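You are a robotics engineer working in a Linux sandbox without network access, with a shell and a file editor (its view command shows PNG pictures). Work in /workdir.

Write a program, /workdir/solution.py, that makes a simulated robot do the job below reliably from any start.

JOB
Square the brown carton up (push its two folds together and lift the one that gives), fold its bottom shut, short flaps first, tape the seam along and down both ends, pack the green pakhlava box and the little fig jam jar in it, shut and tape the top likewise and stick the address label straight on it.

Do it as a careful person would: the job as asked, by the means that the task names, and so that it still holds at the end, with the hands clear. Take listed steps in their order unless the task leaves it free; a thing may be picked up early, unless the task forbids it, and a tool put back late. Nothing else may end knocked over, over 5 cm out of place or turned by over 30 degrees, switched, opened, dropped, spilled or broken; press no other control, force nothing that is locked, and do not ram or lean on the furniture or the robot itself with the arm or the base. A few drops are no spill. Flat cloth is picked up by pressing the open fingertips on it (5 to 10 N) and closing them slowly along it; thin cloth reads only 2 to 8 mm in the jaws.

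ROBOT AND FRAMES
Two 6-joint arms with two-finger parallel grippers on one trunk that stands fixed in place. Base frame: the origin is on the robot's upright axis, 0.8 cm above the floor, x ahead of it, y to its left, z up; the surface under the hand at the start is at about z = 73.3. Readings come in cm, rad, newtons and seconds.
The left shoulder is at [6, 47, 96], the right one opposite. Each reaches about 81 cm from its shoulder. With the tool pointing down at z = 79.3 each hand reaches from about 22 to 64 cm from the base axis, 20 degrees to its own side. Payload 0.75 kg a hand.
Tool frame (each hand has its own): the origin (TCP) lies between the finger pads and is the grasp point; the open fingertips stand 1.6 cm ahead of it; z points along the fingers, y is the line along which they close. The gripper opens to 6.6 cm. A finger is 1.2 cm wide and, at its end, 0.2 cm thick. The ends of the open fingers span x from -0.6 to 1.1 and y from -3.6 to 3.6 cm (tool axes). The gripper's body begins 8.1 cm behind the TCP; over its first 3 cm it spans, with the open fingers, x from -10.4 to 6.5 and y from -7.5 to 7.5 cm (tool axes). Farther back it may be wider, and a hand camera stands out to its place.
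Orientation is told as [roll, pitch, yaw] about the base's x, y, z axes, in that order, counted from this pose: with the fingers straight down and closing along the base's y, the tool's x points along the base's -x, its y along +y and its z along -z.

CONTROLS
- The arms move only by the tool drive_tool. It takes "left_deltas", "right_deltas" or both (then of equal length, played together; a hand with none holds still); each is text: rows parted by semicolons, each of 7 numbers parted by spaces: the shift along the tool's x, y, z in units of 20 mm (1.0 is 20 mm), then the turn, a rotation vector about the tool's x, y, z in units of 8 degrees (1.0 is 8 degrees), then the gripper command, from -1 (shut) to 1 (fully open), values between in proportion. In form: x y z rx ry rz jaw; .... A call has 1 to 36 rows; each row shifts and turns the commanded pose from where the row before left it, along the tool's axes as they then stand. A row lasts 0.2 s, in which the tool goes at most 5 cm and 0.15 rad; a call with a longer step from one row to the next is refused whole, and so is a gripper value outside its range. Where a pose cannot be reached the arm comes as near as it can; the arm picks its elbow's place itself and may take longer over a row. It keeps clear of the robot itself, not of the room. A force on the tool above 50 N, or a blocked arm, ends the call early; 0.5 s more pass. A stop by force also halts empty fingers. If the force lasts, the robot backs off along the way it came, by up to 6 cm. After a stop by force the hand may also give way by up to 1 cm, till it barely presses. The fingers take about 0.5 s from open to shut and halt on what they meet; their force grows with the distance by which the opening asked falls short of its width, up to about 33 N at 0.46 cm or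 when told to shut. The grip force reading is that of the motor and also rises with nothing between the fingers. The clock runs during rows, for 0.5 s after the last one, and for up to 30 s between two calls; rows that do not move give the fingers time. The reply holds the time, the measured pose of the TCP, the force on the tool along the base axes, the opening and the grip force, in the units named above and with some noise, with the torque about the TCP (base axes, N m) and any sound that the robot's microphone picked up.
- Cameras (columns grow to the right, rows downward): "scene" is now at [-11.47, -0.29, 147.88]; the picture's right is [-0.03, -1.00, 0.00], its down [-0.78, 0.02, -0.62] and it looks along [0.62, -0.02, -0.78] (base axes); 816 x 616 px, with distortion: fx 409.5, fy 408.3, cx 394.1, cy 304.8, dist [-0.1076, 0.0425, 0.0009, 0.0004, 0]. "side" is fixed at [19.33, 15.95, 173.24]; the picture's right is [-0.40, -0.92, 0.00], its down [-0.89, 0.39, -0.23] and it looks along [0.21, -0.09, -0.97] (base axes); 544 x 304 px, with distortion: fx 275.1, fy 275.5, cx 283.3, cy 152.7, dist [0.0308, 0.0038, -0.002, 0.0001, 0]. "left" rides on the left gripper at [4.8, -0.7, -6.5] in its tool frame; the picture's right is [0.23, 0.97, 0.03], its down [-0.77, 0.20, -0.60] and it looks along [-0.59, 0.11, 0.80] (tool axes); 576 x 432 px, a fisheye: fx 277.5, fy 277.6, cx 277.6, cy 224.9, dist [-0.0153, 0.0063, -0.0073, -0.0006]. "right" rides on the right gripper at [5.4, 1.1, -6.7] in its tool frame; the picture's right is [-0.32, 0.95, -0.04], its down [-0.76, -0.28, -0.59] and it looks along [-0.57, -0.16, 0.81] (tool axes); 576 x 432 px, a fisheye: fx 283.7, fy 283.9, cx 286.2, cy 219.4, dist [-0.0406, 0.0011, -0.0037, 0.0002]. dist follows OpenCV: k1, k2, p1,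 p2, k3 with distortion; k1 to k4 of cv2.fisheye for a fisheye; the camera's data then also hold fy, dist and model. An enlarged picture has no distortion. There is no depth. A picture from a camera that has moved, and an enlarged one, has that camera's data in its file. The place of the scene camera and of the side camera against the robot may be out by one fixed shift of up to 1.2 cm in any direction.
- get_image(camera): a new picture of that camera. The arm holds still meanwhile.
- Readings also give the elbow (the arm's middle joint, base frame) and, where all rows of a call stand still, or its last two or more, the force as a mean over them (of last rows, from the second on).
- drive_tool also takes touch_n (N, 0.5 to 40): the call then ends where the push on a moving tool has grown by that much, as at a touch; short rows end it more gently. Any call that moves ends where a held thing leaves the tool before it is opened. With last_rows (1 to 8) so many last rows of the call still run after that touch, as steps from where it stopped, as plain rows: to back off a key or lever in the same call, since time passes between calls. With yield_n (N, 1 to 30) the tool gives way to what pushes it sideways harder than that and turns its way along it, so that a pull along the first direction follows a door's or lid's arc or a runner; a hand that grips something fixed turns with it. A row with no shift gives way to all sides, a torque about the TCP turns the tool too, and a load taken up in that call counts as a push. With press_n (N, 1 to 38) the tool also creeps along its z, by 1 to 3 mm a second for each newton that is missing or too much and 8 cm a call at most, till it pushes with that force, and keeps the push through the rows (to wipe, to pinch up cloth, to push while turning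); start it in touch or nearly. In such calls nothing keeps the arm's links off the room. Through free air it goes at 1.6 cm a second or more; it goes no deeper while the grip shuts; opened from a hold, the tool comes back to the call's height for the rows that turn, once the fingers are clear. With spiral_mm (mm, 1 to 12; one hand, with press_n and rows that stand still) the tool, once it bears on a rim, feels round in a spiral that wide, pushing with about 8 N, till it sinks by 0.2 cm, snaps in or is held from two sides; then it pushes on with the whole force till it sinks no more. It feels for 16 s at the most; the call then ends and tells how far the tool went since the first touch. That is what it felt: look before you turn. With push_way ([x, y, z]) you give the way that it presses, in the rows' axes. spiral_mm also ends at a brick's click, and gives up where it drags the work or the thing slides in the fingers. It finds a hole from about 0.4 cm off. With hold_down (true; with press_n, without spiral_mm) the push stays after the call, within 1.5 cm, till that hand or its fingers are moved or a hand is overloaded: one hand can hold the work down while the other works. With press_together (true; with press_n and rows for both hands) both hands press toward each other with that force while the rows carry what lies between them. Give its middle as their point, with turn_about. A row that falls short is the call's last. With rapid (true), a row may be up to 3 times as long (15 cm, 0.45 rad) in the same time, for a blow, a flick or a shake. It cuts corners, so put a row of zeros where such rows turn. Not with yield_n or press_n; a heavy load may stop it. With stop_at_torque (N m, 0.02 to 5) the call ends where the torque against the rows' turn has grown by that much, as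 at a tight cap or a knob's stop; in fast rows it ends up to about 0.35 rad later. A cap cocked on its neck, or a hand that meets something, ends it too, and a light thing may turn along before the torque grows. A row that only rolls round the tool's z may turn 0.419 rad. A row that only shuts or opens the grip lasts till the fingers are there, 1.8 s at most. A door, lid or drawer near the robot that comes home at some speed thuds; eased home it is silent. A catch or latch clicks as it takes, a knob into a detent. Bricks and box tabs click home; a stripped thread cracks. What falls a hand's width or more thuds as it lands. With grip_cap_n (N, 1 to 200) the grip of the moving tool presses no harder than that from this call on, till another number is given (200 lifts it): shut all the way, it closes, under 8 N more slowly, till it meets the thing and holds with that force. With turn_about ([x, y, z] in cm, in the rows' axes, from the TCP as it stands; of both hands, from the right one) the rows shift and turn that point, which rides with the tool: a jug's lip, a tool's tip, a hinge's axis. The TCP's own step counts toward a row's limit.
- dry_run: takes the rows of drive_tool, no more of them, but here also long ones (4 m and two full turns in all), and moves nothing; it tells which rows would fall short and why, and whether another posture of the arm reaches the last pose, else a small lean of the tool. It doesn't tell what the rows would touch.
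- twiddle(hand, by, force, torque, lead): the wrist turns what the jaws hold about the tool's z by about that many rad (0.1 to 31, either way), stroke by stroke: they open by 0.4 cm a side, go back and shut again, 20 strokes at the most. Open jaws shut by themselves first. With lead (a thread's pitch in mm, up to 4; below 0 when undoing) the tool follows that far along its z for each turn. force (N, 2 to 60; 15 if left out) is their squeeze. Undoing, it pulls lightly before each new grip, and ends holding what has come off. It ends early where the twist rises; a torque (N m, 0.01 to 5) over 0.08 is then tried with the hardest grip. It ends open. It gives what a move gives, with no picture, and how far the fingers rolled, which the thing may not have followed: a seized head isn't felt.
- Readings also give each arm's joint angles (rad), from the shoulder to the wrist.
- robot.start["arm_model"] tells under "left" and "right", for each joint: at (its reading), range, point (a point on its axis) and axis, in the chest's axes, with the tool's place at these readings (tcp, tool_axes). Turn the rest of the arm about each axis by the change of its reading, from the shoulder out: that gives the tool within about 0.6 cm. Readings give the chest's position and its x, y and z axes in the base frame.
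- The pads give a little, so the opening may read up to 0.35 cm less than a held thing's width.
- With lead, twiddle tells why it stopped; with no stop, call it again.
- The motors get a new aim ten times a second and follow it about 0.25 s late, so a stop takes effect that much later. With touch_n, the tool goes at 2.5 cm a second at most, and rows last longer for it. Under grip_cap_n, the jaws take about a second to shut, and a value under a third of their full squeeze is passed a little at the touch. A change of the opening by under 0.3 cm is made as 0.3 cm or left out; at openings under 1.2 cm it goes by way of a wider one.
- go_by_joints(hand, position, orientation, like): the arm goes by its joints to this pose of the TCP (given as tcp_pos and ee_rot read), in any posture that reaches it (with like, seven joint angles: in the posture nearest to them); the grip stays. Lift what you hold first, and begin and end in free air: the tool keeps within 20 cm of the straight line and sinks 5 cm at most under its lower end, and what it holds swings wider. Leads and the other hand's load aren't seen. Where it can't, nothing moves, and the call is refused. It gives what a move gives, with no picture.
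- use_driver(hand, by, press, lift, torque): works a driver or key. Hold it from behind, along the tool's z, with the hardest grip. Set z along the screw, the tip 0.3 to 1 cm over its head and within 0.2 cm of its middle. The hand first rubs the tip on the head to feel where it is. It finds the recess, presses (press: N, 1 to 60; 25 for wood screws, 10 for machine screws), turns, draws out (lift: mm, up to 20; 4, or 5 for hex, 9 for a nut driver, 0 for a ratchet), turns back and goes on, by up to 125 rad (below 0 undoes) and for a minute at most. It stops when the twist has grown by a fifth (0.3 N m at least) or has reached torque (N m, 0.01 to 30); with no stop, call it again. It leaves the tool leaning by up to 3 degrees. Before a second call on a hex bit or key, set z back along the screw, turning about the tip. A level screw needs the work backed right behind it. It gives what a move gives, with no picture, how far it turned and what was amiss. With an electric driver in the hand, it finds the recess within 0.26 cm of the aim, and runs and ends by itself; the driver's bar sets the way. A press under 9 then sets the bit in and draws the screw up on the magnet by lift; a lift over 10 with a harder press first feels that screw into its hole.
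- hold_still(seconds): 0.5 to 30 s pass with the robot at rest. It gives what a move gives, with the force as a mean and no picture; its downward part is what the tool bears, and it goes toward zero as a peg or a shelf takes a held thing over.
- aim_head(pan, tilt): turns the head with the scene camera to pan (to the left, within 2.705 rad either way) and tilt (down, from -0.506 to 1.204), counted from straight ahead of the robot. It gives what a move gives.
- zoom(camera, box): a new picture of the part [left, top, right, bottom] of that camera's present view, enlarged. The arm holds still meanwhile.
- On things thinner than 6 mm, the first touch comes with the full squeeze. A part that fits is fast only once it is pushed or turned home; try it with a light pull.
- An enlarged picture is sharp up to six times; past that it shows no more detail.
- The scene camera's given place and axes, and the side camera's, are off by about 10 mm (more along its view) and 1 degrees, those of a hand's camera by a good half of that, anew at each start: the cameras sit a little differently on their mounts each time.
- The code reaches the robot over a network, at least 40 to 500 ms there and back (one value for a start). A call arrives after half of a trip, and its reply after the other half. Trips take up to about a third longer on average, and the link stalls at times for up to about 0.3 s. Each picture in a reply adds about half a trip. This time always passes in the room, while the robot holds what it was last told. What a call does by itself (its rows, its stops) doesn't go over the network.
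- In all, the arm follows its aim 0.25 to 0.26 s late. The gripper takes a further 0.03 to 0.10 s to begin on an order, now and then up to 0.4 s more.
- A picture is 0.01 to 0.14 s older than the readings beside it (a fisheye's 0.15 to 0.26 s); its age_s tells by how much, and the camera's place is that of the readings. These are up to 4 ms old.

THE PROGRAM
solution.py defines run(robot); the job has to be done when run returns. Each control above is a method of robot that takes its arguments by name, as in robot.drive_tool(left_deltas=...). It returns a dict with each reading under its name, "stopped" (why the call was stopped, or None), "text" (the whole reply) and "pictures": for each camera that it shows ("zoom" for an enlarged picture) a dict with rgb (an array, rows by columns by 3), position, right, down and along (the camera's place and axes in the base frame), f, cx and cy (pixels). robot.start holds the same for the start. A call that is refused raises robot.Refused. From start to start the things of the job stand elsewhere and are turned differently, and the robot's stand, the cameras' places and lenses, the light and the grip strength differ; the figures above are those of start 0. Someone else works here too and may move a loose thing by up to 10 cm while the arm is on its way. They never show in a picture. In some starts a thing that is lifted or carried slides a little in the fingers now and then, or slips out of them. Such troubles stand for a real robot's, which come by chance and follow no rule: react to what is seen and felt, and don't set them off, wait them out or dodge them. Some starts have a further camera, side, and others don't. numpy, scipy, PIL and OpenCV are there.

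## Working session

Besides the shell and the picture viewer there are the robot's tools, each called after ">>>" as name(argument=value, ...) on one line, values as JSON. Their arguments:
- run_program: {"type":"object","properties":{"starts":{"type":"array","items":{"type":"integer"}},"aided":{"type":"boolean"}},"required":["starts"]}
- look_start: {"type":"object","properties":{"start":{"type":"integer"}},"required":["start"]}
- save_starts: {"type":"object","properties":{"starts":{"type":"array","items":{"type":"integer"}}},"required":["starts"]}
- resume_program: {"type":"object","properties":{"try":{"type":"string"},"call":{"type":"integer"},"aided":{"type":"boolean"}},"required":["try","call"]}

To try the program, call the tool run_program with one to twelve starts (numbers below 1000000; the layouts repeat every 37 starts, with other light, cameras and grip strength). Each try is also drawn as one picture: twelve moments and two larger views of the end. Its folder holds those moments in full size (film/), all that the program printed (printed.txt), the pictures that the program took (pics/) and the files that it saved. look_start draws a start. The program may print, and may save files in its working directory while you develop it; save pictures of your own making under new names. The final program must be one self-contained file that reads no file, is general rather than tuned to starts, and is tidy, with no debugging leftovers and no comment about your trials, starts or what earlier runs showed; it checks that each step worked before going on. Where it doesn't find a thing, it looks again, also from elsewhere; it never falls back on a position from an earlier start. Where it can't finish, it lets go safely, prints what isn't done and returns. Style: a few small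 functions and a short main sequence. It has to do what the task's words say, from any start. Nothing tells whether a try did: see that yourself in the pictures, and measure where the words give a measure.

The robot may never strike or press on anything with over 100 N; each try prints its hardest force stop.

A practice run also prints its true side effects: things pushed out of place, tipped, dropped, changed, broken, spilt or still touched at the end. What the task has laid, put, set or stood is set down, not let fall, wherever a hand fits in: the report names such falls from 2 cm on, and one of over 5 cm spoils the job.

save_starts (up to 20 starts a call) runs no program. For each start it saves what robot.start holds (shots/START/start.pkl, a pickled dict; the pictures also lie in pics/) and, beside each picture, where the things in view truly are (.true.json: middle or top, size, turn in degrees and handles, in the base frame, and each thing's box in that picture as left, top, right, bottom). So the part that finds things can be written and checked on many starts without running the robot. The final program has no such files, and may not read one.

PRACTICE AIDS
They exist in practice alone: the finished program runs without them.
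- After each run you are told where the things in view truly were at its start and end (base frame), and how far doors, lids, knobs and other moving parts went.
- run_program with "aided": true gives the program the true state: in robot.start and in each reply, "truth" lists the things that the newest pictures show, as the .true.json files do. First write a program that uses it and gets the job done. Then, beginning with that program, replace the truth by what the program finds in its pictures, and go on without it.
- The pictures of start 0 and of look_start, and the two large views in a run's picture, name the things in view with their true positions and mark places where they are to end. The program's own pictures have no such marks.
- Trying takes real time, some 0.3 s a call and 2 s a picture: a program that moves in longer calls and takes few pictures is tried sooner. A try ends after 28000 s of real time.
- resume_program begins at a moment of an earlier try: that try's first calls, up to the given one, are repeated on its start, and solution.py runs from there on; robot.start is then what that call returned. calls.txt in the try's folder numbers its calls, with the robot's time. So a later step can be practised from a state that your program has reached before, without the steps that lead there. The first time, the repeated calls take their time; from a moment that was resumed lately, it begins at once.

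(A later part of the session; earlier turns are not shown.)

```bash
cd /workdir && cat src/b_arms.py src/c_things.py
```

```text
# ------------------------------------------------------------------ moving the arms

Way = namedtuple("Way", "poses jaw push", defaults=(None, 0))  # jaw: opening; push: force in base axes
Load = namedtuple("Load", "name thing grip mass balls nose", defaults=[np.eye(4)])  # grip, nose: in the thing's frame
NO_LOAD = Load(None, None, np.eye(4), 0, np.empty((0, 4)))
ROW_TIME, ROWS_PER_CALL, WIDE_OPEN = 0.2, 36, 6.6


class Arm:
    """One arm: what it was last told, and how to tell it more."""

    def __init__(self, hand, reply):
        self.hand, self.load = hand, NO_LOAD
        self.zeros = np.zeros(6)  # what the joints' readings are out by
        self.read(reply)
        self.jaw = self.opening
        self.start_anew()

    def read(self, reply):
        self.measured = np.degrees(np.delete(reply[f"{self.hand}_joint angles"], 2)) * JOINT_SIGNS[self.hand] + self.zeros
        self.at, self.opening = links(self.hand, self.measured)[2], reply[f"{self.hand}_gripper_width"]

    @property
    def nose(self):
        """Where the hand, or what it holds, meets the work; in the hand's frame."""
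        return inv(self.load.grip) @ self.load.nose

    def tcp(self, joints):
        """The pose that the robot reads at these joint angles."""
        return links(self.hand, joints - self.zeros)[2] @ TIPS_TO_TCP

    def start_anew(self, lead=0):
        self.pose, self.joints, self.lead, self.sent = self.at, self.measured, lead, self.tcp(self.measured + lead)
        self.push, self.trend, self.adrift = np.zeros(3), np.zeros(6), True

    def balls(self, joints, jaw):
        elbow, wrist, tips = links(self.hand, joints)
        forearm = np.array([(0, 0, -depth, 4) for depth in range(5, 31, 5)])
        return np.concatenate([balls_at(tips, hand_balls(jaw)), balls_at(wrist, forearm),
                               balls_at(tips @ inv(self.load.grip), self.load.balls)], -2)

    def follow(self, pose, before):
        """Joint angles within a stride of those before. Where these can't give the pose, the hand leans about its nose."""
        lowest = LOWEST + np.array([0, 0, 20, 0, 0, 0]) * self.load.mass  # a loaded arm should not stretch
        weights, joints = np.array([1, 1, 1, 0.07, 0.07, 0.07]), np.clip(before, lowest, HIGHEST)
        bounds = np.clip([joints - STRIDE, joints + STRIDE], lowest, HIGHEST)
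        for _ in range(3):
            now, slopes = jacobian(self.hand, joints, self.nose)
            terms = np.vstack([slopes * weights[:, None], 0.003 * np.eye(6)])
            wanted = np.concatenate([difference(pose @ self.nose, now) * weights, 0.003 * (before - joints)])
            joints = joints + lsq_linear(terms, wanted, bounds - joints, "bvls").x
        return joints

    def row(self, joints, jaw, push):
        """The row that leads to these joint angles, allowing for sag, friction and the wanted push."""
        self.trend, before = np.clip(self.trend + (joints - self.joints) / 0.17, -1, 1), self.joints + self.lead
        self.joints, self.jaw, self.push = joints, jaw, push
        self.pose, slopes = links(self.hand, joints)[2], jacobian(self.hand, joints, self.nose)[1]
        weight = weight_torques(self.hand, joints, self.load.mass)
        lead = weight * SAG + self.trend * (FRICTION + abs(weight) * LOAD_FRICTION)
        lead += np.degrees(push @ slopes[:3]) / 100 / STIFFNESS
        self.lead = lead + past_straight_wrist(before - self.zeros, joints + lead - self.zeros)
        step = difference(inv(self.sent) @ self.tcp(joints + self.lead), np.eye(4))
        step = np.round(step / max(1, norm(step[:3]) / 4.9, norm(step[3:]) / 8.5), 3)
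        self.sent = self.sent @ moved(np.eye(4), step)
        return " ".join(f"{value:.6f}" for value in (*step[:3] / 2, *step[3:] / 8, np.clip(2 * jaw / WIDE_OPEN - 1, -1, 1)))

    def posture_for(self, poses):
        """Joint angles for the first of the poses from which the others are followed best."""
        between = [moved(a, part * difference(b, a)) for a, b in zip(poses, poses[1:]) for part in np.arange(0, 1, 0.2)]
        both, room = postures(self.hand, np.array([*between, poses[-1]]))
        turning = abs(np.diff(both, axis=1)).sum((1, 2)) + abs(both[:, 0] - self.joints).sum(1) / 2
        joints = both[np.argmin(turning + abs(both[:, 0, [3, 5]]).sum(1) - 400 * np.minimum(room, 0).mean(1)), 0]
        for _ in range(3):
            joints = self.follow(poses[0], joints)
        return joints

    def route(self, goal, jaw, blocks, other):
        """A path of joint angles to the goal, straight or by one waypoint, clear of blocks and the other arm."""
        spread = np.linspace(0, 1, 300)[:, None] ** 0.5 * [25, 25, 25, 50, 40, 50]
        vias = (self.joints + goal) / 2 + np.random.default_rng(0).normal(size=spread.shape) * spread
        best = None
        for batch in np.split(np.clip(vias, LOWEST, HIGHEST), [1, 60, 120, 180, 240]):
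            paths = np.concatenate([np.linspace(self.joints, batch, 16)[:-1], np.linspace(batch, goal, 16)])
            balls = self.balls(paths, jaw)
            gaps = np.minimum(clearance(balls, blocks), gap_between(balls, other))
            gone, left = (norm(balls - balls[end], axis=-1).max(-1) for end in (0, -1))
            wanted = np.minimum(3, np.minimum(gaps[0] + gone / 8, gaps[-1] + left / 8) - 0.5)
            lack = np.maximum(wanted - gaps, 0).max(0)
            costs = 300 * lack + norm(np.diff(balls, axis=0), axis=-1).max(-1).sum(0)
            pick = costs.argmin()
            if best is None or costs[pick] < best[0]:
                best = costs[pick], lack[pick], paths[:, pick]
            if best[1] < 0.1:
                break
        if best[1] > 2:
            raise Trouble(f"the {self.hand} arm finds no free way")
        return best[2]

    def paced(self, path):
        """The path at one set of joint angles for each row."""
        poses = links(self.hand, path)[2]
        steps = difference(poses[1:], poses[:-1])
        rows = np.max([abs(np.diff(path, axis=0)).max(1) / STRIDE, norm(steps[:, :3], axis=1) / 4,
                       norm(steps[:, 3:], axis=1) / 7.5], 0) * (1.4 if self.load.name else 1)
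        clock = np.cumsum([0, *rows])
        ticks = np.linspace(0, clock[-1], int(clock[-1]) + 2)[1:]
        return np.column_stack([np.interp(ticks, clock, joint) for joint in path.T])


def gap_between(balls, others):
    a, b = balls[..., :, None, :], others[..., None, :, :]
    return (norm(a[..., :3] - b[..., :3], axis=-1) - a[..., 3] - b[..., 3]).min((-1, -2))


def padded(values, length):
    return [values[min(i, len(values) - 1)] for i in range(length)]


class Arms(dict):
    """Both arms, by hand."""

    def __init__(self, robot):
        super().__init__({hand: Arm(hand, robot.start) for hand in HANDS})
        self.robot, self.report = robot, ""

    def call(self, control, **arguments):
        reply = getattr(self.robot, control)(**arguments)
        self.report = reply["text"]
        halted = reply["stopped"] or "out of reach" in self.report
        for arm in self.values():
            arm.read(reply)
            if halted:
                arm.start_anew(0 if reply["stopped"] else arm.lead)
        if halted:
            raise Trouble(reply["stopped"]) if reply["stopped"] else OutOfReach("a pose was out of reach")

    def play(self, tracks, **options):
        length = max(map(len, tracks.values()))
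        for first in range(0, length, ROWS_PER_CALL):
            rows = {f"{hand}_deltas": ";".join(self[hand].row(*state) for state in padded(track, length)[first:][:ROWS_PER_CALL])
                    for hand, track in tracks.items()}
            self.call("drive_tool", **rows, **options)

    def spaced(self, ways, speed):
        """For each row along the ways, each hand's pose, opening and push."""
        stops = {}
        for hand, way in ways.items():
            arm, poses = self[hand], np.reshape(way.poses, (-1, 4, 4))
            jaws = np.broadcast_to(arm.jaw if way.jaw is None else way.jaw, len(poses))
            stops[hand] = [(arm.pose, arm.jaw, arm.push), *zip(poses, jaws, np.broadcast_to(way.push, (len(poses), 3)))]
        length = max(map(len, stops.values()))
        for i in range(length - 1):
            legs = {hand: padded(stops[hand], length)[i:i + 2] for hand in ways}
            steps = {hand: difference(end[0], begin[0]) for hand, (begin, end) in legs.items()}
            seconds = max(max(norm(step[:3]) / speed, norm(step[3:]) / min(5 * speed, 34)) for step in steps.values())
            for part in np.linspace(0, 1, int(seconds / ROW_TIME) + 2)[1:]:
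                yield {hand: (moved(begin[0], part * steps[hand]), *(a + part * (b - a) for a, b in zip(begin[1:], end[1:])))
                       for hand, (begin, end) in legs.items()}

    def glide(self, ways, speed=8):
        """Moves the hands in step and in straight lines through the poses of their ways."""
        joints = {hand: self[hand].follow(self[hand].pose, self[hand].measured) for hand in ways}
        tracks = {hand: [] for hand in ways}
        for goals in self.spaced(ways, speed):
            for _ in range(20):
                before = dict(joints)
                for hand, (pose, jaw, push) in goals.items():
                    joints[hand] = self[hand].follow(pose, before[hand])
                    tracks[hand].append((joints[hand], jaw, push))
                if all(abs(joints[hand] - before[hand]).max() < STRIDE - 0.01 for hand in ways):
                    break
            for hand in ways:
                if norm(place((links(hand, joints[hand])[2] - goals[hand][0]) @ self[hand].nose)) > 1:
                    raise OutOfReach(f"the work is out of the {hand} hand's reach")
        self.play(tracks)

    def move(self, hand, poses, jaw=None, push=0, speed=8):
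        self.glide({hand: Way(poses, jaw, push)}, speed)

    def insist(self, ways):
        """Goes pose by pose against a resistance, each time aiming farther by what was missing."""
        leads = {hand: place(self[hand].pose - self[hand].at) for hand in ways}
        for i in range(max(len(way.poses) for way in ways.values())):
            goals = {hand: way.poses[min(i, len(way.poses) - 1)] for hand, way in ways.items()}
            self.glide({hand: Way(shift(*leads[hand]) @ goals[hand]) for hand in ways}, speed=5)
            for hand in ways:
                lead = leads[hand] + place(goals[hand] - self[hand].at)
                leads[hand] = lead / max(1, norm(lead) / 4)

    def travel(self, ways, blocks):
        """Takes the hands through free air to the first poses of their ways."""
        standing = {hand: arm.balls(arm.joints, arm.jaw) for hand, arm in self.items()}
        tracks = {}
        for hand, way in ways.items():
            arm, other = self[hand], RIGHT if hand == LEFT else LEFT
            jaw = arm.jaw if way.jaw is None else way.jaw
            goal = arm.posture_for(np.reshape(way.poses, (-1, 4, 4)))
            path = arm.paced(arm.route(goal, max(jaw, arm.jaw), blocks, standing[other]))
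            tracks[hand] = [(joints, width, np.zeros(3)) for joints, width in zip(path, np.linspace(arm.jaw, jaw, len(path) + 1)[1:])]
            standing[hand] = arm.balls(goal, jaw)
        length = max(map(len, tracks.values()))
        sweeps = [self[hand].balls(np.array([state[0] for state in padded(track, length)]), WIDE_OPEN) for hand, track in tracks.items()]
        together = len(sweeps) == 1 or gap_between(*sweeps).min() > 2
        for group in [tracks] if together else [dict([item]) for item in tracks.items()]:
            self.sweep(group)
        for hand in ways:
            if self[hand].adrift or abs(self[hand].measured - self[hand].joints).max() > 60 or norm(place(self[hand].pose - self[hand].at)) > 1:
                self.settle(self[hand])

    def sweep(self, tracks):
        """Plays tracks through free air. Rows may fail where a wrist is straight; that place is passed by the joints."""
        try:
            self.play(tracks)
        except OutOfReach:
            hand, track = max(tracks.items(), key=lambda item: len(item[1]))
            reached = norm(difference(links(hand, np.array([state[0] for state in track]))[2], self[hand].at), axis=1).argmin()
            tracks = {hand: track[reached + 2:] or track[-1:] for hand, track in tracks.items()}
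            for hand, track in tracks.items():
                self[hand].row(*track[0])
                self.settle(self[hand])
            self.play(tracks)

    def settle(self, arm):
        """In free air: gives the robot the arm's pose and posture outright, for the rows to count from."""
        arm.sent, arm.lead, arm.adrift = arm.tcp(arm.joints), 0, False
        angles = Rotation.from_matrix((arm.sent @ spin(Y, 180))[:3, :3]).as_euler("xyz")
        self.call("go_by_joints", hand=arm.hand, position=place(arm.sent).tolist(), orientation=angles.tolist(),
                  like=np.insert(np.radians(arm.joints) * JOINT_SIGNS[arm.hand], 2, 0).tolist())
        self.move(arm.hand, arm.pose)

    def grip(self, hand, jaw, force=200):
        """Opens or shuts the fingers and returns the opening that they come to."""
        arm = self[hand]
        self.play({hand: [(arm.joints, jaw, arm.push)] * 3}, grip_cap_n=force)
        return arm.opening

    def wait(self, seconds):
        self.call("hold_still", seconds=seconds)


# ------------------------------------------------------------------ the things of the job

BOX, JAR, GUN, LABEL, CARTON = "green pakhlava box", "little fig jam jar", "red tape gun", "address label", "brown carton"
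SIZES = {BOX: (12, 5.5, 3.35), JAR: (4.5, 4.5, 5), GUN: (30.7, 12.5, 5.8), LABEL: (7.6, 11.4, 0)}  # the jar's is its lid's width
LONG, SHORT, WALL, FLAP, CARD = 22, 15, 10.1, 7.7, 0.4  # the carton's inner sizes
END, SIDE, FOLD = LONG / 2 + CARD, SHORT / 2 + CARD, (LONG + SHORT) / 2
BOTTOM_NEAR, BOTTOM_UP, TOP_NEAR, TOP_UP = range(1, 5)  # the carton's stances, a quarter turn apart
MIDDLE_HEIGHT = {BOTTOM_NEAR: SIDE, BOTTOM_UP: WALL / 2 + FLAP + 0.1, TOP_NEAR: SIDE, TOP_UP: WALL / 2 + 0.2}
BOTTOM, TOP = range(2)
SHORT_FLAPS, LONG_FLAPS = slice(0, 2), slice(2, 4)  # of an end's left, right, far and near flap
ROLLER = shift(14.15, -5.05, 2.9)  # in the frame of the gun as it lies, x from its handle forward
GUN_PARTS = [Block(shift(-8.9, -1.75), (13, 2.4, 4.7)), Block(shift(3.55, 0.65), (11, 7.5, 5.8)),
             Block(shift(3.55, 0.65), (7.5, 11, 5.8)), Block(shift(12, -3.5), (7, 6, 5.8))]
GUN_BALLS = np.array([(-13.5, -1.75, 2.9, 2.2), (-9.5, -1.75, 2.9, 2.2), (13.5, -4.3, 2.9, 2.9)]
                     + [(3.55 + 3 * cos(angle), 0.65 + 3 * sin(angle), 2.9, 2.9) for angle in range(0, 360, 60)])
# The red handle and hub, then the roll and the roller with the blade.
GUN_OUTLINE = [corners((12.7, 1.9, 3.2)) + (-8.95, -1.8, 1.3), drum(3.7, 5.3, 5.4) + (3.55, 0.65, 0),
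               drum(5.5, 0.5, 5.3) + (3.55, 0.65, 0), np.vstack([drum(1.2, 0.5, 5.3) + (14.15, -5.05, 0), drum(0.1, 0.5, 5.3) + (12.5, -2.7, 0)])]
FEEDER = Block(shift(0, 2.6, -7.5), (12, 11.8, 7.5))  # in the frame of the label
FEEDER_OUTLINE = corners((11.7, 10.8, 7.5)) + (0, 3, -7.5)


def carton_parts(stance, angle, flaps):
    """The corners of the carton's body and of each flap, from the table under its middle; angle is that between its walls."""
    lean, depth = SHORT / 2 * cos(angle), SHORT / 2 * sin(angle)
    middle = shift(z=depth + CARD if stance % 2 else MIDDLE_HEIGHT[stance]) @ spin(X, -90 * stance)
    walls = middle @ spot([-LONG / 2, LONG / 2, -lean, lean], [0, 0, depth, -depth], 0, [270 - angle, 90 - angle, 90, -90])
    sheets = np.array([corners((CARD, width, 1)) + (CARD / 2, 0, 0) for width in (SHORT, SHORT, LONG, LONG)])
    parts = [np.vstack(carried(walls, (sheets - (0, 0, 0.5)) * (1, 1, WALL)))]
    for end, angles in ((-1, flaps[BOTTOM, [0, 1, 3, 2]]), (1, flaps[TOP])):
        hinges = walls @ shift(z=end * (WALL / 2 - np.array([CARD, CARD, 0, 0]))) @ spin(Y, -end * angles)
        parts += list(carried(hinges, sheets * (1, 0.96, end * FLAP)))
    return parts


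class Job:
    """The robot and all that is known of the work."""

    def __init__(self, robot):
        self.robot, self.arms = robot, Arms(robot)
        self.table = 74  # to within a cm or two, until it is measured
        self.grey = self.edge = None  # the table's colour and near edge
        self.lens, self.mount = None, np.eye(4)  # the scene camera, and its true place against the stated one
        self.things, self.limits = {}, []
        self.carton, self.stance, self.angle, self.flaps = None, BOTTOM_NEAR, 2, np.zeros((2, 4))
        self.work_spot = self.pack_spot = self.gun_home = None
        self.failures = 0  # of the present step

    @property
    def rim(self):
        """The carton's frame at the upper edge of its walls."""
        return self.carton @ shift(z=MIDDLE_HEIGHT[self.stance] + WALL / 2)

    @property
    def flat(self):
        """The frame that the lying carton would have if it sank flat."""
        return self.carton @ shift(SHORT / 2 * (1 - cos(self.angle)))

    @property
    def upper_end(self):
        return TOP if self.stance == TOP_UP else BOTTOM

    @property
    def upper_flaps(self):
        return self.flaps[self.upper_end]

    def blocks(self, *names):
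        found = []
        for name in names:
            if name == CARTON and self.carton is not None:
                extent = abs(np.vstack(carton_parts(self.stance, self.angle, self.flaps))).max(0)
                found.append(Block(self.carton, extent * (2, 2, 1)))
            elif name in self.things:
                thing = self.things[name]
                parts = {GUN: GUN_PARTS, LABEL: [FEEDER, Block(shift(), thing.size)]}.get(name, [Block(shift(), thing.size)])
                found += [Block(thing.frame @ part.frame, part.size) for part in parts]
        return found

    def travel(self, ways):
        room = [Block(shift(), (300, 300, self.table)), PLATFORM, *BODY, *self.limits]
        self.arms.travel(ways, room + self.blocks(CARTON, *self.things))

    def park(self, *hands):
        self.travel({hand: Way(aim(42, 34 * SIDES[hand] - 4, self.table + 32, -20 * SIDES[hand], 45)) for hand in hands or HANDS})
```

```bash
cd /workdir && sed -n 295,370p src/e_steps.py; cat src/d_vision.py
```

```text
    find(job, CARTON)
    if job.angle < 76:
        open_carton(job)
        bend_past_square(job)
        find(job, CARTON)
    if job.angle < 76:
        raise Trouble("the carton did not stay square")


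def tumble(job, quarters):
    """Lifts the carton by its end walls, turns it over by a quarter, or not at all, and sets it down on the work spot."""
    def clamp(frames, turned, gap, force):
        return {hand: Way(frames @ shift(0, -k * skew * sin(turned), -k * skew * cos(turned))
                          @ at_end_wall(k, yaw_of(frames), turned + rolled[hand], gap), 0, k * force * frames[..., :3, X])
                for hand, k in SIDES.items()}

    def best_roll(hand):
        rolls, ends = np.arange(-15, 46, 15), np.array([job.carton @ shift(*before), goal])
        poses = ends @ at_end_wall(SIDES[hand], yaw_of(ends), rolls[:, None] + turned[[0, -1]], 2.5)
        return rolls[roomiest(room(hand, shift()[None], poses, [PLATFORM, *job.blocks(*job.things)]), 3 - abs(rolls) / 30)]

    arms = job.arms
    skew, offset = (0.6, 0) if job.stance == BOTTOM_NEAR else (0, 2.45)  # a skew grip keeps an open tube square
    before, after = (place(shift(z=MIDDLE_HEIGHT[stance]) @ spin(X, -90 * stance) @ shift(z=offset))
                     for stance in (job.stance, job.stance + quarters))
    parts = np.linspace(0, 1, 7)
    turned, goal = 90 * quarters * parts, job.work_spot @ shift(z=after[Z] - 1)
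    rolled = {hand: best_roll(hand) for hand in HANDS}
    close_in(job, CARTON, lambda carton: clamp(carton @ shift(*before) @ shift(z=[5, 5, 5]), turned[::3], 3, 0))
    start = job.carton @ shift(*before)
    arms.glide(clamp(start, 0, 2, 0), speed=10)
    arms.glide(clamp(start @ shift(z=[0, 0]), 0, np.array([0.3, 0]), np.array([[0], [10]])), speed=4)
    swing = np.array([moved(start, part * difference(goal, start)) for part in parts])
    place(swing)[:, Z] = job.table + before[Z] * cos(turned) + after[Z] * sin(turned) + 2
    arms.glide(clamp(swing, turned, 0, 10), speed=5)
    arms.glide(clamp(goal, turned[-1], 0, 10), speed=4)
    arms.glide(clamp(goal @ shift(z=[0.3, 6]), turned[-1], np.array([2, 3]), 0), speed=7)
    job.carton, job.stance = job.work_spot @ shift(0, -after[Y]), job.stance + quarters


def turn_to(job, stance):
    if job.failures:
        find_stance(job, stance - 1, stance)
    if job.stance != stance:
        tumble(job, 1)
        find_stance(job, stance - 1, stance)
    if job.stance != stance:
        raise Trouble("the carton did not turn over")


def fetch_back(job):
    """Carries the carton back to the work spot if it has been moved off it."""
    offset = difference(find(job, CARTON), job.work_spot)
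    if norm(offset[:3]) > 5.5 or norm(offset[3:]) > 16:
        tumble(job, 0)


def fold_short_flaps(job):
    """Both hands push at once, so that the carton stays put, and a little off the middle, which keeps it square."""
    arms = job.arms
    fetch_back(job)
    close_in(job, CARTON, lambda _: pair(job.rim, lambda k: above(at_short_flap(k, np.array([-25, 50, 110])), 4), AJAR))
    rim = job.rim
    arms.glide(pair(rim, lambda k: [shift(z=1) @ at_short_flap(k, -20), at_short_flap(k, -5)]))
    arms.insist(pair(rim, lambda k: at_short_flap(k, np.array([12, 30, 50, 70, 90, 112, 112]))))
    arms.wait(6)
    arms.glide(pair(rim, lambda k: [at_short_flap(k, 85), at_short_flap(k, 50), shift(-3 * k, 0, 7) @ at_short_flap(k, 45)]))
    confirm_flaps(job, SHORT_FLAPS, 70)


def crease_long_flap(job, k):
    """The left hand turns a long flap in by its edge; for the first, the right hand holds the short flaps down."""
    def to_flap(_):
        ways = {LEFT: Way(job.rim @ pinching_long_flap(k, [rest, rest, 35, 75], [6, 0, 0, 0]), 5)}
        return {RIGHT: Way(job.rim @ on_short_flaps(np.interp(rest, [-15, 0], [0, 1.2])), WIDE_OPEN), **ways} if k > 0 else ways

# ------------------------------------------------------------------ pictures

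Picture = namedtuple("Picture", "rgb frame focus centre grey")  # grey: the table's colour
# Colours: the least and the most hue, saturation and brightness, all against the table's.
BROWN, RED = ((20, 0.17, -1.3), (85, 0.62, 0.4)), ((-35, 0.5, -1.2), (30, 3, 0.7))
GREEN, YELLOW = ((110, 0.25, -1.7), (180, 3, 0.4)), ((63, 0.55, -1), (100, 3, 0.6))
DARK, WARM = ((-180, 0, -5), (180, 0.5, -0.38)), ((-35, 0.22, -1.2), (85, 3, 0.7))
FINGER = np.array([(side * x, y, -depth) for depth, x, thickness in ((0, 0.5, 0.1), (0.3, 0.6, 0.11), (5.7, 2.4, 1.9))
                   for side in (-1, 1) for y in (0, thickness)])


def camera_frame(shot):
    return np.vstack([np.transpose([shot[key] for key in ("right", "down", "along", "position")]), [0, 0, 0, 1]])


def blur(image, sigma):
    return cv2.GaussianBlur(np.float32(image), (0, 0), sigma)


def look(job, point, half):
    """An enlarged picture from the scene camera, about 2 * half wide at the point."""
    lens, (x, y, depth) = job.lens, carried(inv(camera_frame(job.lens) @ job.mount), [point])[0]
    middle = np.array([x, y]) / depth * lens["f"] * (1 + lens["dist"][0] * (x * x + y * y) / depth ** 2)
    size = np.array(lens["rgb"].shape[1::-1]) - 1
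    reach = np.minimum(half * lens["f"] / depth * np.array([1, 0.75]), size / 2)
    middle = np.clip(middle + (lens["cx"], lens["cy"]), reach, size - reach)
    shot = job.robot.zoom(camera="scene", box=[int(edge) for edge in (*middle - reach, *middle + reach)])["pictures"]["zoom"]
    return Picture(blur(shot["rgb"], 1), camera_frame(shot) @ job.mount, shot["f"], (shot["cx"], shot["cy"]), job.grey)


def look_at(job, name):
    frame, size = job.blocks(CARTON)[0] if name == CARTON else job.things[name]
    return look(job, place(frame @ shift(z=size[Z] / 2)), 19 if max(size) < 20 else 32)


def overview(job):
    return look(job, (45, -10, job.table), 72)


def look_by_hand(job, hand):
    """An enlarged picture from a hand's camera, whose place is corrected by where the fingertips show."""
    arm, shot = job.arms[hand], job.robot.zoom(camera=hand, box=[96, 16, 480, 304])["pictures"]["zoom"]
    rgb, frame = blur(shot["rgb"], 1), arm.at @ TIPS_TO_TCP @ inv(arm.tcp(arm.measured)) @ camera_frame(shot)
    picture, errors = Picture(rgb, frame, shot["f"], (shot["cx"], shot["cy"]), table_colour(rgb)), []
    for tip, pixel in see_fingertips(picture, arm, 25):
        known, ray = place(arm.at @ shift(*tip) - frame), rays(picture, pixel)
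        errors.append(known - ray * (known @ ray) / (ray @ ray))
    return picture._replace(frame=shift(*np.mean(errors, 0)) @ frame) if errors else picture


def seen_from(frame, picture):
    return picture._replace(frame=inv(frame) @ picture.frame)


def project(picture, points):
    view = (np.asarray(points) - place(picture.frame)) @ picture.frame[:3, :3]
    return view[..., :2] / np.maximum(view[..., 2:], 1) * picture.focus + picture.centre


def rays(picture, pixels):
    return np.insert((pixels - np.array(picture.centre)) / picture.focus, 2, 1, axis=-1) @ picture.frame[:3, :3].T


def level_with(picture, pixel, height):
    """The point at that height which the pixel shows."""
    ray = rays(picture, pixel)
    return place(picture.frame) + ray * (height - place(picture.frame)[Z]) / ray[Z]


def colours_at(picture, xs, ys, zs):
    pixels = np.clip(project(picture, np.column_stack(grid(xs, ys, zs))), 0, np.array(picture.rgb.shape[1::-1]) - 1)
    return picture.rgb[tuple(np.int32(pixels).T[::-1])]


def table_colour(colours):
    return np.median(colours[colours.min(-1) >= np.median(colours.min(-1))], 0)


def tints(picture):
    red, green, blue = np.moveaxis(np.log((picture.rgb + 4) / (picture.grey + 4)), -1, 0)
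    return np.dstack([atan(green - blue, red - green), np.hypot(green - blue, red - green), np.max([red, green, blue], 0)])


def evidence(job, picture, colour):
    """1 where the picture shows the colour, -1 where it is plain, and near 0 where the colour could be hidden."""
    tint = tints(picture)
    plain = (tint[..., 1] < 0.17) * np.interp(tint[..., 2], [-0.9, -0.5], [0, 1])
    across = np.cross(place(job.edge - picture.frame), job.edge[:3, Y])
    over_table = rays(picture, np.dstack(np.indices(plain.shape)[::-1])) @ across > 0
    return np.float32(np.where(cv2.inRange(tint, *np.array(colour)) * over_table, 1, -np.maximum(plain, 0.1)))


def silhouette(picture, parts, holes=()):
    """Where the picture would show these convex parts."""
    canvas = np.zeros(picture.rgb.shape[:2], np.float32)
    for i, part in enumerate([*parts, *holes]):
        cv2.fillConvexPoly(canvas, cv2.convexHull(np.int32(project(picture, part) * 16)), float(i < len(parts)), shift=4)
    return canvas


def match(image, shape, pixel, offset, size, sigma, reach):
    """How far the shape's outline around the pixel is shifted in the image, and its contrast there."""
    edges = cv2.getRectSubPix(blur(shape, sigma) - blur(shape, 2 * sigma), (size, size), pixel.tolist())
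    edges *= np.outer(np.hanning(size), np.hanning(size)) ** 0.5
    edges /= np.where(edges > 0, edges[edges > 0].sum(), -edges[edges < 0].sum()) + 1e-3
    contrast = cv2.matchTemplate(cv2.getRectSubPix(image, (size + 2 * reach,) * 2, (pixel + offset).tolist()), edges, cv2.TM_CCORR)
    return offset + np.subtract(cv2.minMaxLoc(contrast)[3], reach), contrast.max()


def best_fit(signs, shape_for, spans):
    """The changes, each within its span, with which the shape best covers the evidence."""
    def cost(shares):
        return 100 * shares @ shares - np.sum(shape_for(*shares * spans) * signs)

    return spans * differential_evolution(cost, [(-1, 1)] * len(spans), x0=np.zeros(len(spans)), popsize=6, maxiter=40,
                                          recombination=0.9, tol=0, polish=False, seed=0).x


def see_fingertips(picture, arm, reach):
    """Each open fingertip that shows clearly within so many pixels of its place: that place in the hand, and its pixel."""
    dark = -np.log(np.clip(picture.rgb.max(2), 60, 130))
    fingers = silhouette(seen_from(arm.at, picture), [(FINGER + (0, arm.opening / 2, 0)) * (1, side, 1) for side in (-1, 1)])
    rough, _ = match(dark, fingers, project(picture, place(arm.at)), 0, 341, 4, reach)
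    for tip in np.array([(0, side * (arm.opening / 2 + 0.05), 0) for side in (-1, 1)]):
        pixel = project(picture, place(arm.at @ shift(*tip)))
        offset, contrast = match(dark, fingers, pixel, rough, 51, 1, 22)
        if contrast > 0.25:
            yield tip, pixel + offset


# ------------------------------------------------------------------ finding things

# outline: gives the parts that have the thing's colour, and the holes in them, for values near one of the guesses
Model = namedtuple("Model", "name frame outline guesses spans")
# The colour that tells a thing (the label by its feeder), how far to either side its turn is sought, and the least contrast.
LOOKS = {CARTON: (BROWN, 45, 0.7), GUN: (RED, 180, 0.68), BOX: (GREEN, 90, 1), JAR: (YELLOW, 0, 1), LABEL: (DARK, 60, 1)}


def carton_model(job, stance):
    def outline(angle, *upper_flaps):
        flaps = job.flaps.copy()
        flaps[job.upper_end] = upper_flaps
        return carton_parts(stance, max(angle, 2), flaps), []

    angles = range(2, 91, 22) if stance == BOTTOM_NEAR else [job.angle]
    spans = [15 * (job.flaps[BOTTOM].min() < 30)] + [0 if stance % 2 else 14] * 4
    return Model(CARTON, job.carton, outline, [(angle, *job.upper_flaps) for angle in angles], spans)


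def thing_model(job, name, leeway):
    def outline(width, height):
        size = job.things[name].size * (width, width, height)
        if name == LABEL:
            return [FEEDER_OUTLINE], [corners(size)]
        return {GUN: GUN_OUTLINE[:2], BOX: [corners(size)], JAR: [drum(0.5, 0.79, 1.12) * size[X]]}[name], []

    return Model(name, job.things[name].frame, outline, [(1, 1)], [leeway, leeway * (name == BOX)])


def locate(job, picture, model):
    """Seeks a thing all over the picture. Returns the contrast along its outline, its frame and the outline's values."""
    def shape(frame, values):
        return silhouette(seen_from(frame, picture), *model.outline(*values))

    def at_pixel(turn, values):
        middle = np.vstack(model.outline(*values)[0]).mean(0)
        height = job.table + middle[Z] + FEEDER.size[Z] * (model.name == LABEL)
        return spot(*level_with(picture, pixel, height), yaw_of(model.frame) + turn) @ shift(*-middle), values

    def changed(x, y, yaw, *changes):
        return rough[0] @ spot(x, y, 0, yaw), np.add(rough[1], changes)

    colour, turns, _ = LOOKS[model.name]
    signs, pixel = evidence(job, picture, colour), np.array(picture.rgb.shape[1::-1]) / 2
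    options = [(turn, values) for turn in range(-turns, turns + 1, 15) for values in model.guesses]
    for reach in (380, 50):
        scale = picture.focus / max(norm(place(at_pixel(*options[0])[0] - picture.frame)), 10)
        found = [(*match(signs, shape(*at_pixel(*option)), pixel, 0, 701, 0.6 * scale, reach), option) for option in options]
        offset, _, option = max(found, key=lambda result: result[1] - abs(result[2][0]) / 1500)
        pixel = pixel + offset
    rough = at_pixel(*option)
    frame, values = changed(*best_fit(signs, lambda *changes: shape(*changed(*changes)), [1.5, 1.5, min(turns, 14), *model.spans]))
    return match(signs, shape(frame, values), pixel, 0, 901, 0.2 * scale, 0)[1], frame, values


def views(job, model):
    """Pictures in which to seek a thing: as the arms stand, with the arms out of the way, and from a hand above it."""
    hand = LEFT if place(model.frame)[Y] > 0 else RIGHT
    yield look_at(job, model.name)
    if model.name in (BOX, JAR) and norm(place(job.arms[hand].at - model.frame)) < 20:
        yield look_by_hand(job, hand)
    job.park()
    yield overview(job)
    job.travel({hand: Way(spot(*place(model.frame), -25 * SIDES[hand]) @ aim(-9, 0, 20, 0, 90), WIDE_OPEN)})
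    yield look_by_hand(job, hand)


def find(job, name, leeway=0):
    """Takes note of where the thing now is and returns its frame; leeway is how much its size may be out by."""
    model = carton_model(job, job.stance) if name == CARTON else thing_model(job, name, leeway)
    for picture in views(job, model):
        contrast, frame, values = locate(job, picture, model)
        if contrast > LOOKS[name][2]:
            if name == CARTON:
                job.carton, job.angle = frame, max(values[0], 2)
            else:
                job.things[name] = Block(frame, job.things[name].size * values[[0, 0, 1]])
            return frame
    raise Trouble(f"the {name} is not to be seen")


def find_stance(job, *stances):
    picture = look_at(job, CARTON)
    job.stance = max(stances, key=lambda stance: locate(job, picture, carton_model(job, stance))[0])
    find(job, CARTON)


def find_table(job):
    """Takes note of the table's colour and its near edge."""
    def edge(x, yaw):
        return spot(26 + x, -5, job.table, yaw)

    def top(x, yaw):
        return silhouette(picture, [[*carried(edge(x, yaw), [(0, -45, 0), (0, 45, 0)]), (50, -50, job.table), (50, 40, job.table)]])

    picture = overview(job)
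    job.grey = table_colour(colours_at(picture, np.arange(33, 67), np.arange(-60, 50), job.table))
    job.edge = edge(*best_fit(np.sign(tints(picture._replace(grey=job.grey))[..., 2] + 0.45), top, [11, 12]))


def find_gun_in_hand(job, slide, droop):
    """Takes note of how the gun has slid and drooped between the pads, by that much at most."""
    def slid(x, z, turn):
        return arm.at @ shift(x, 0, z - 1.5) @ spin(Y, turn) @ shift(z=1.5) @ inv(arm.load.grip)

    def shape(*changes):
        return silhouette(seen_from(slid(*changes), picture), GUN_OUTLINE)

    arm = job.arms[RIGHT]
    picture = look(job, place(slid(0, 0, 0)), 23)
    arm.load = arm.load._replace(grip=inv(slid(*best_fit(evidence(job, picture, WARM), shape, [slide, slide, droop]))) @ arm.at)


# ------------------------------------------------------------------ checking the work


def confirm_flaps(job, which, angle):
    """Takes note of the angle that upper flaps were bent to, unless one of them still shows where it stood."""
    before = job.flaps.copy()
    job.upper_flaps[which] = angle
    find(job, CARTON)
    picture = look_at(job, CARTON)
    signs, picture = evidence(job, picture, BROWN), seen_from(job.carton, picture)
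    covered = silhouette(picture, carton_parts(job.stance, job.angle, job.flaps))
    for part in carton_parts(job.stance, job.angle, before):
        if np.sum(signs[silhouette(picture, [part]) > covered] - 0.5) > 400:
            job.flaps = before
            raise Trouble("a flap did not stay as it was bent")


def is_packed(job, name):
    job.park()
    find(job, CARTON)
    picture = look_at(job, CARTON)
    opening = silhouette(seen_from(job.rim, picture), [corners((LONG, SHORT, 0))])
    return blur(opening * evidence(job, picture, LOOKS[name][0]) > 0, 10).max() > 0.45


def shows_tape(picture, xs, zs):
    """Whether the seam's line is redder there than the card to either side of it."""
    near, middle, far = (np.log(np.median(colours_at(picture, xs, y + np.linspace(-0.8, 0.8, 9), zs), 0) + 4) for y in (-4.8, 0, 4.8))
    return (middle - (near + far) / 2) @ (2, -1, 0) > 0.08


def check_tape(job):
    """The scene camera sees the seam and the left end wall, the right hand's camera the right one."""
    job.park(LEFT)
    find(job, CARTON)
    scene = seen_from(job.rim, look_at(job, CARTON))
    job.travel({RIGHT: Way(job.rim @ aim(END + 7, -5, 1, 130, 22, -90), WIDE_OPEN)})
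    if not all(shows_tape(scene, (x - 1, x, x + 1), 0.2) for x in (-8, 0, 8)):
        raise Trouble("the tape does not cover the seam")
    ends = {-END: scene, END: seen_from(job.rim, look_by_hand(job, RIGHT))}
    if not all(shows_tape(picture, x, (z - 0.3, z, z + 0.3)) for x, picture in ends.items() for z in (-1.5, -3)):
        raise Trouble("the tape does not run down both ends")


def feeder_is_bare(job):
    picture = look_at(job, LABEL)
    bed = silhouette(seen_from(job.things[LABEL].frame, picture), [corners((6, 2, 0)) - (0, 0.8, 0)])
    return np.average(evidence(job, picture, DARK), weights=bed) > -0.4


def check_label(job, seat):
    def shape(x, y, yaw):
        return silhouette(seen_from(seat @ spot(x, y, 0, yaw), picture), [corners(SIZES[LABEL])])

    find(job, CARTON)
    picture = seen_from(job.rim, look_at(job, CARTON))
    card = np.median(colours_at(picture, range(-8, 9), (-4.5, -5.5), 0), 0)
    white = np.sign(picture.rgb - 1.3 * card)[..., 2] * silhouette(picture, [corners((2 * END, 2 * SIDE, CARD))])
    x, y, yaw = best_fit(white, shape, [4, 4, 30])
    if np.average(white, weights=shape(x, y, yaw)) < 0.4:
        raise Trouble("the label does not lie on the carton")
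    if abs(yaw) > 8:
        raise Trouble("the label is askew")
```

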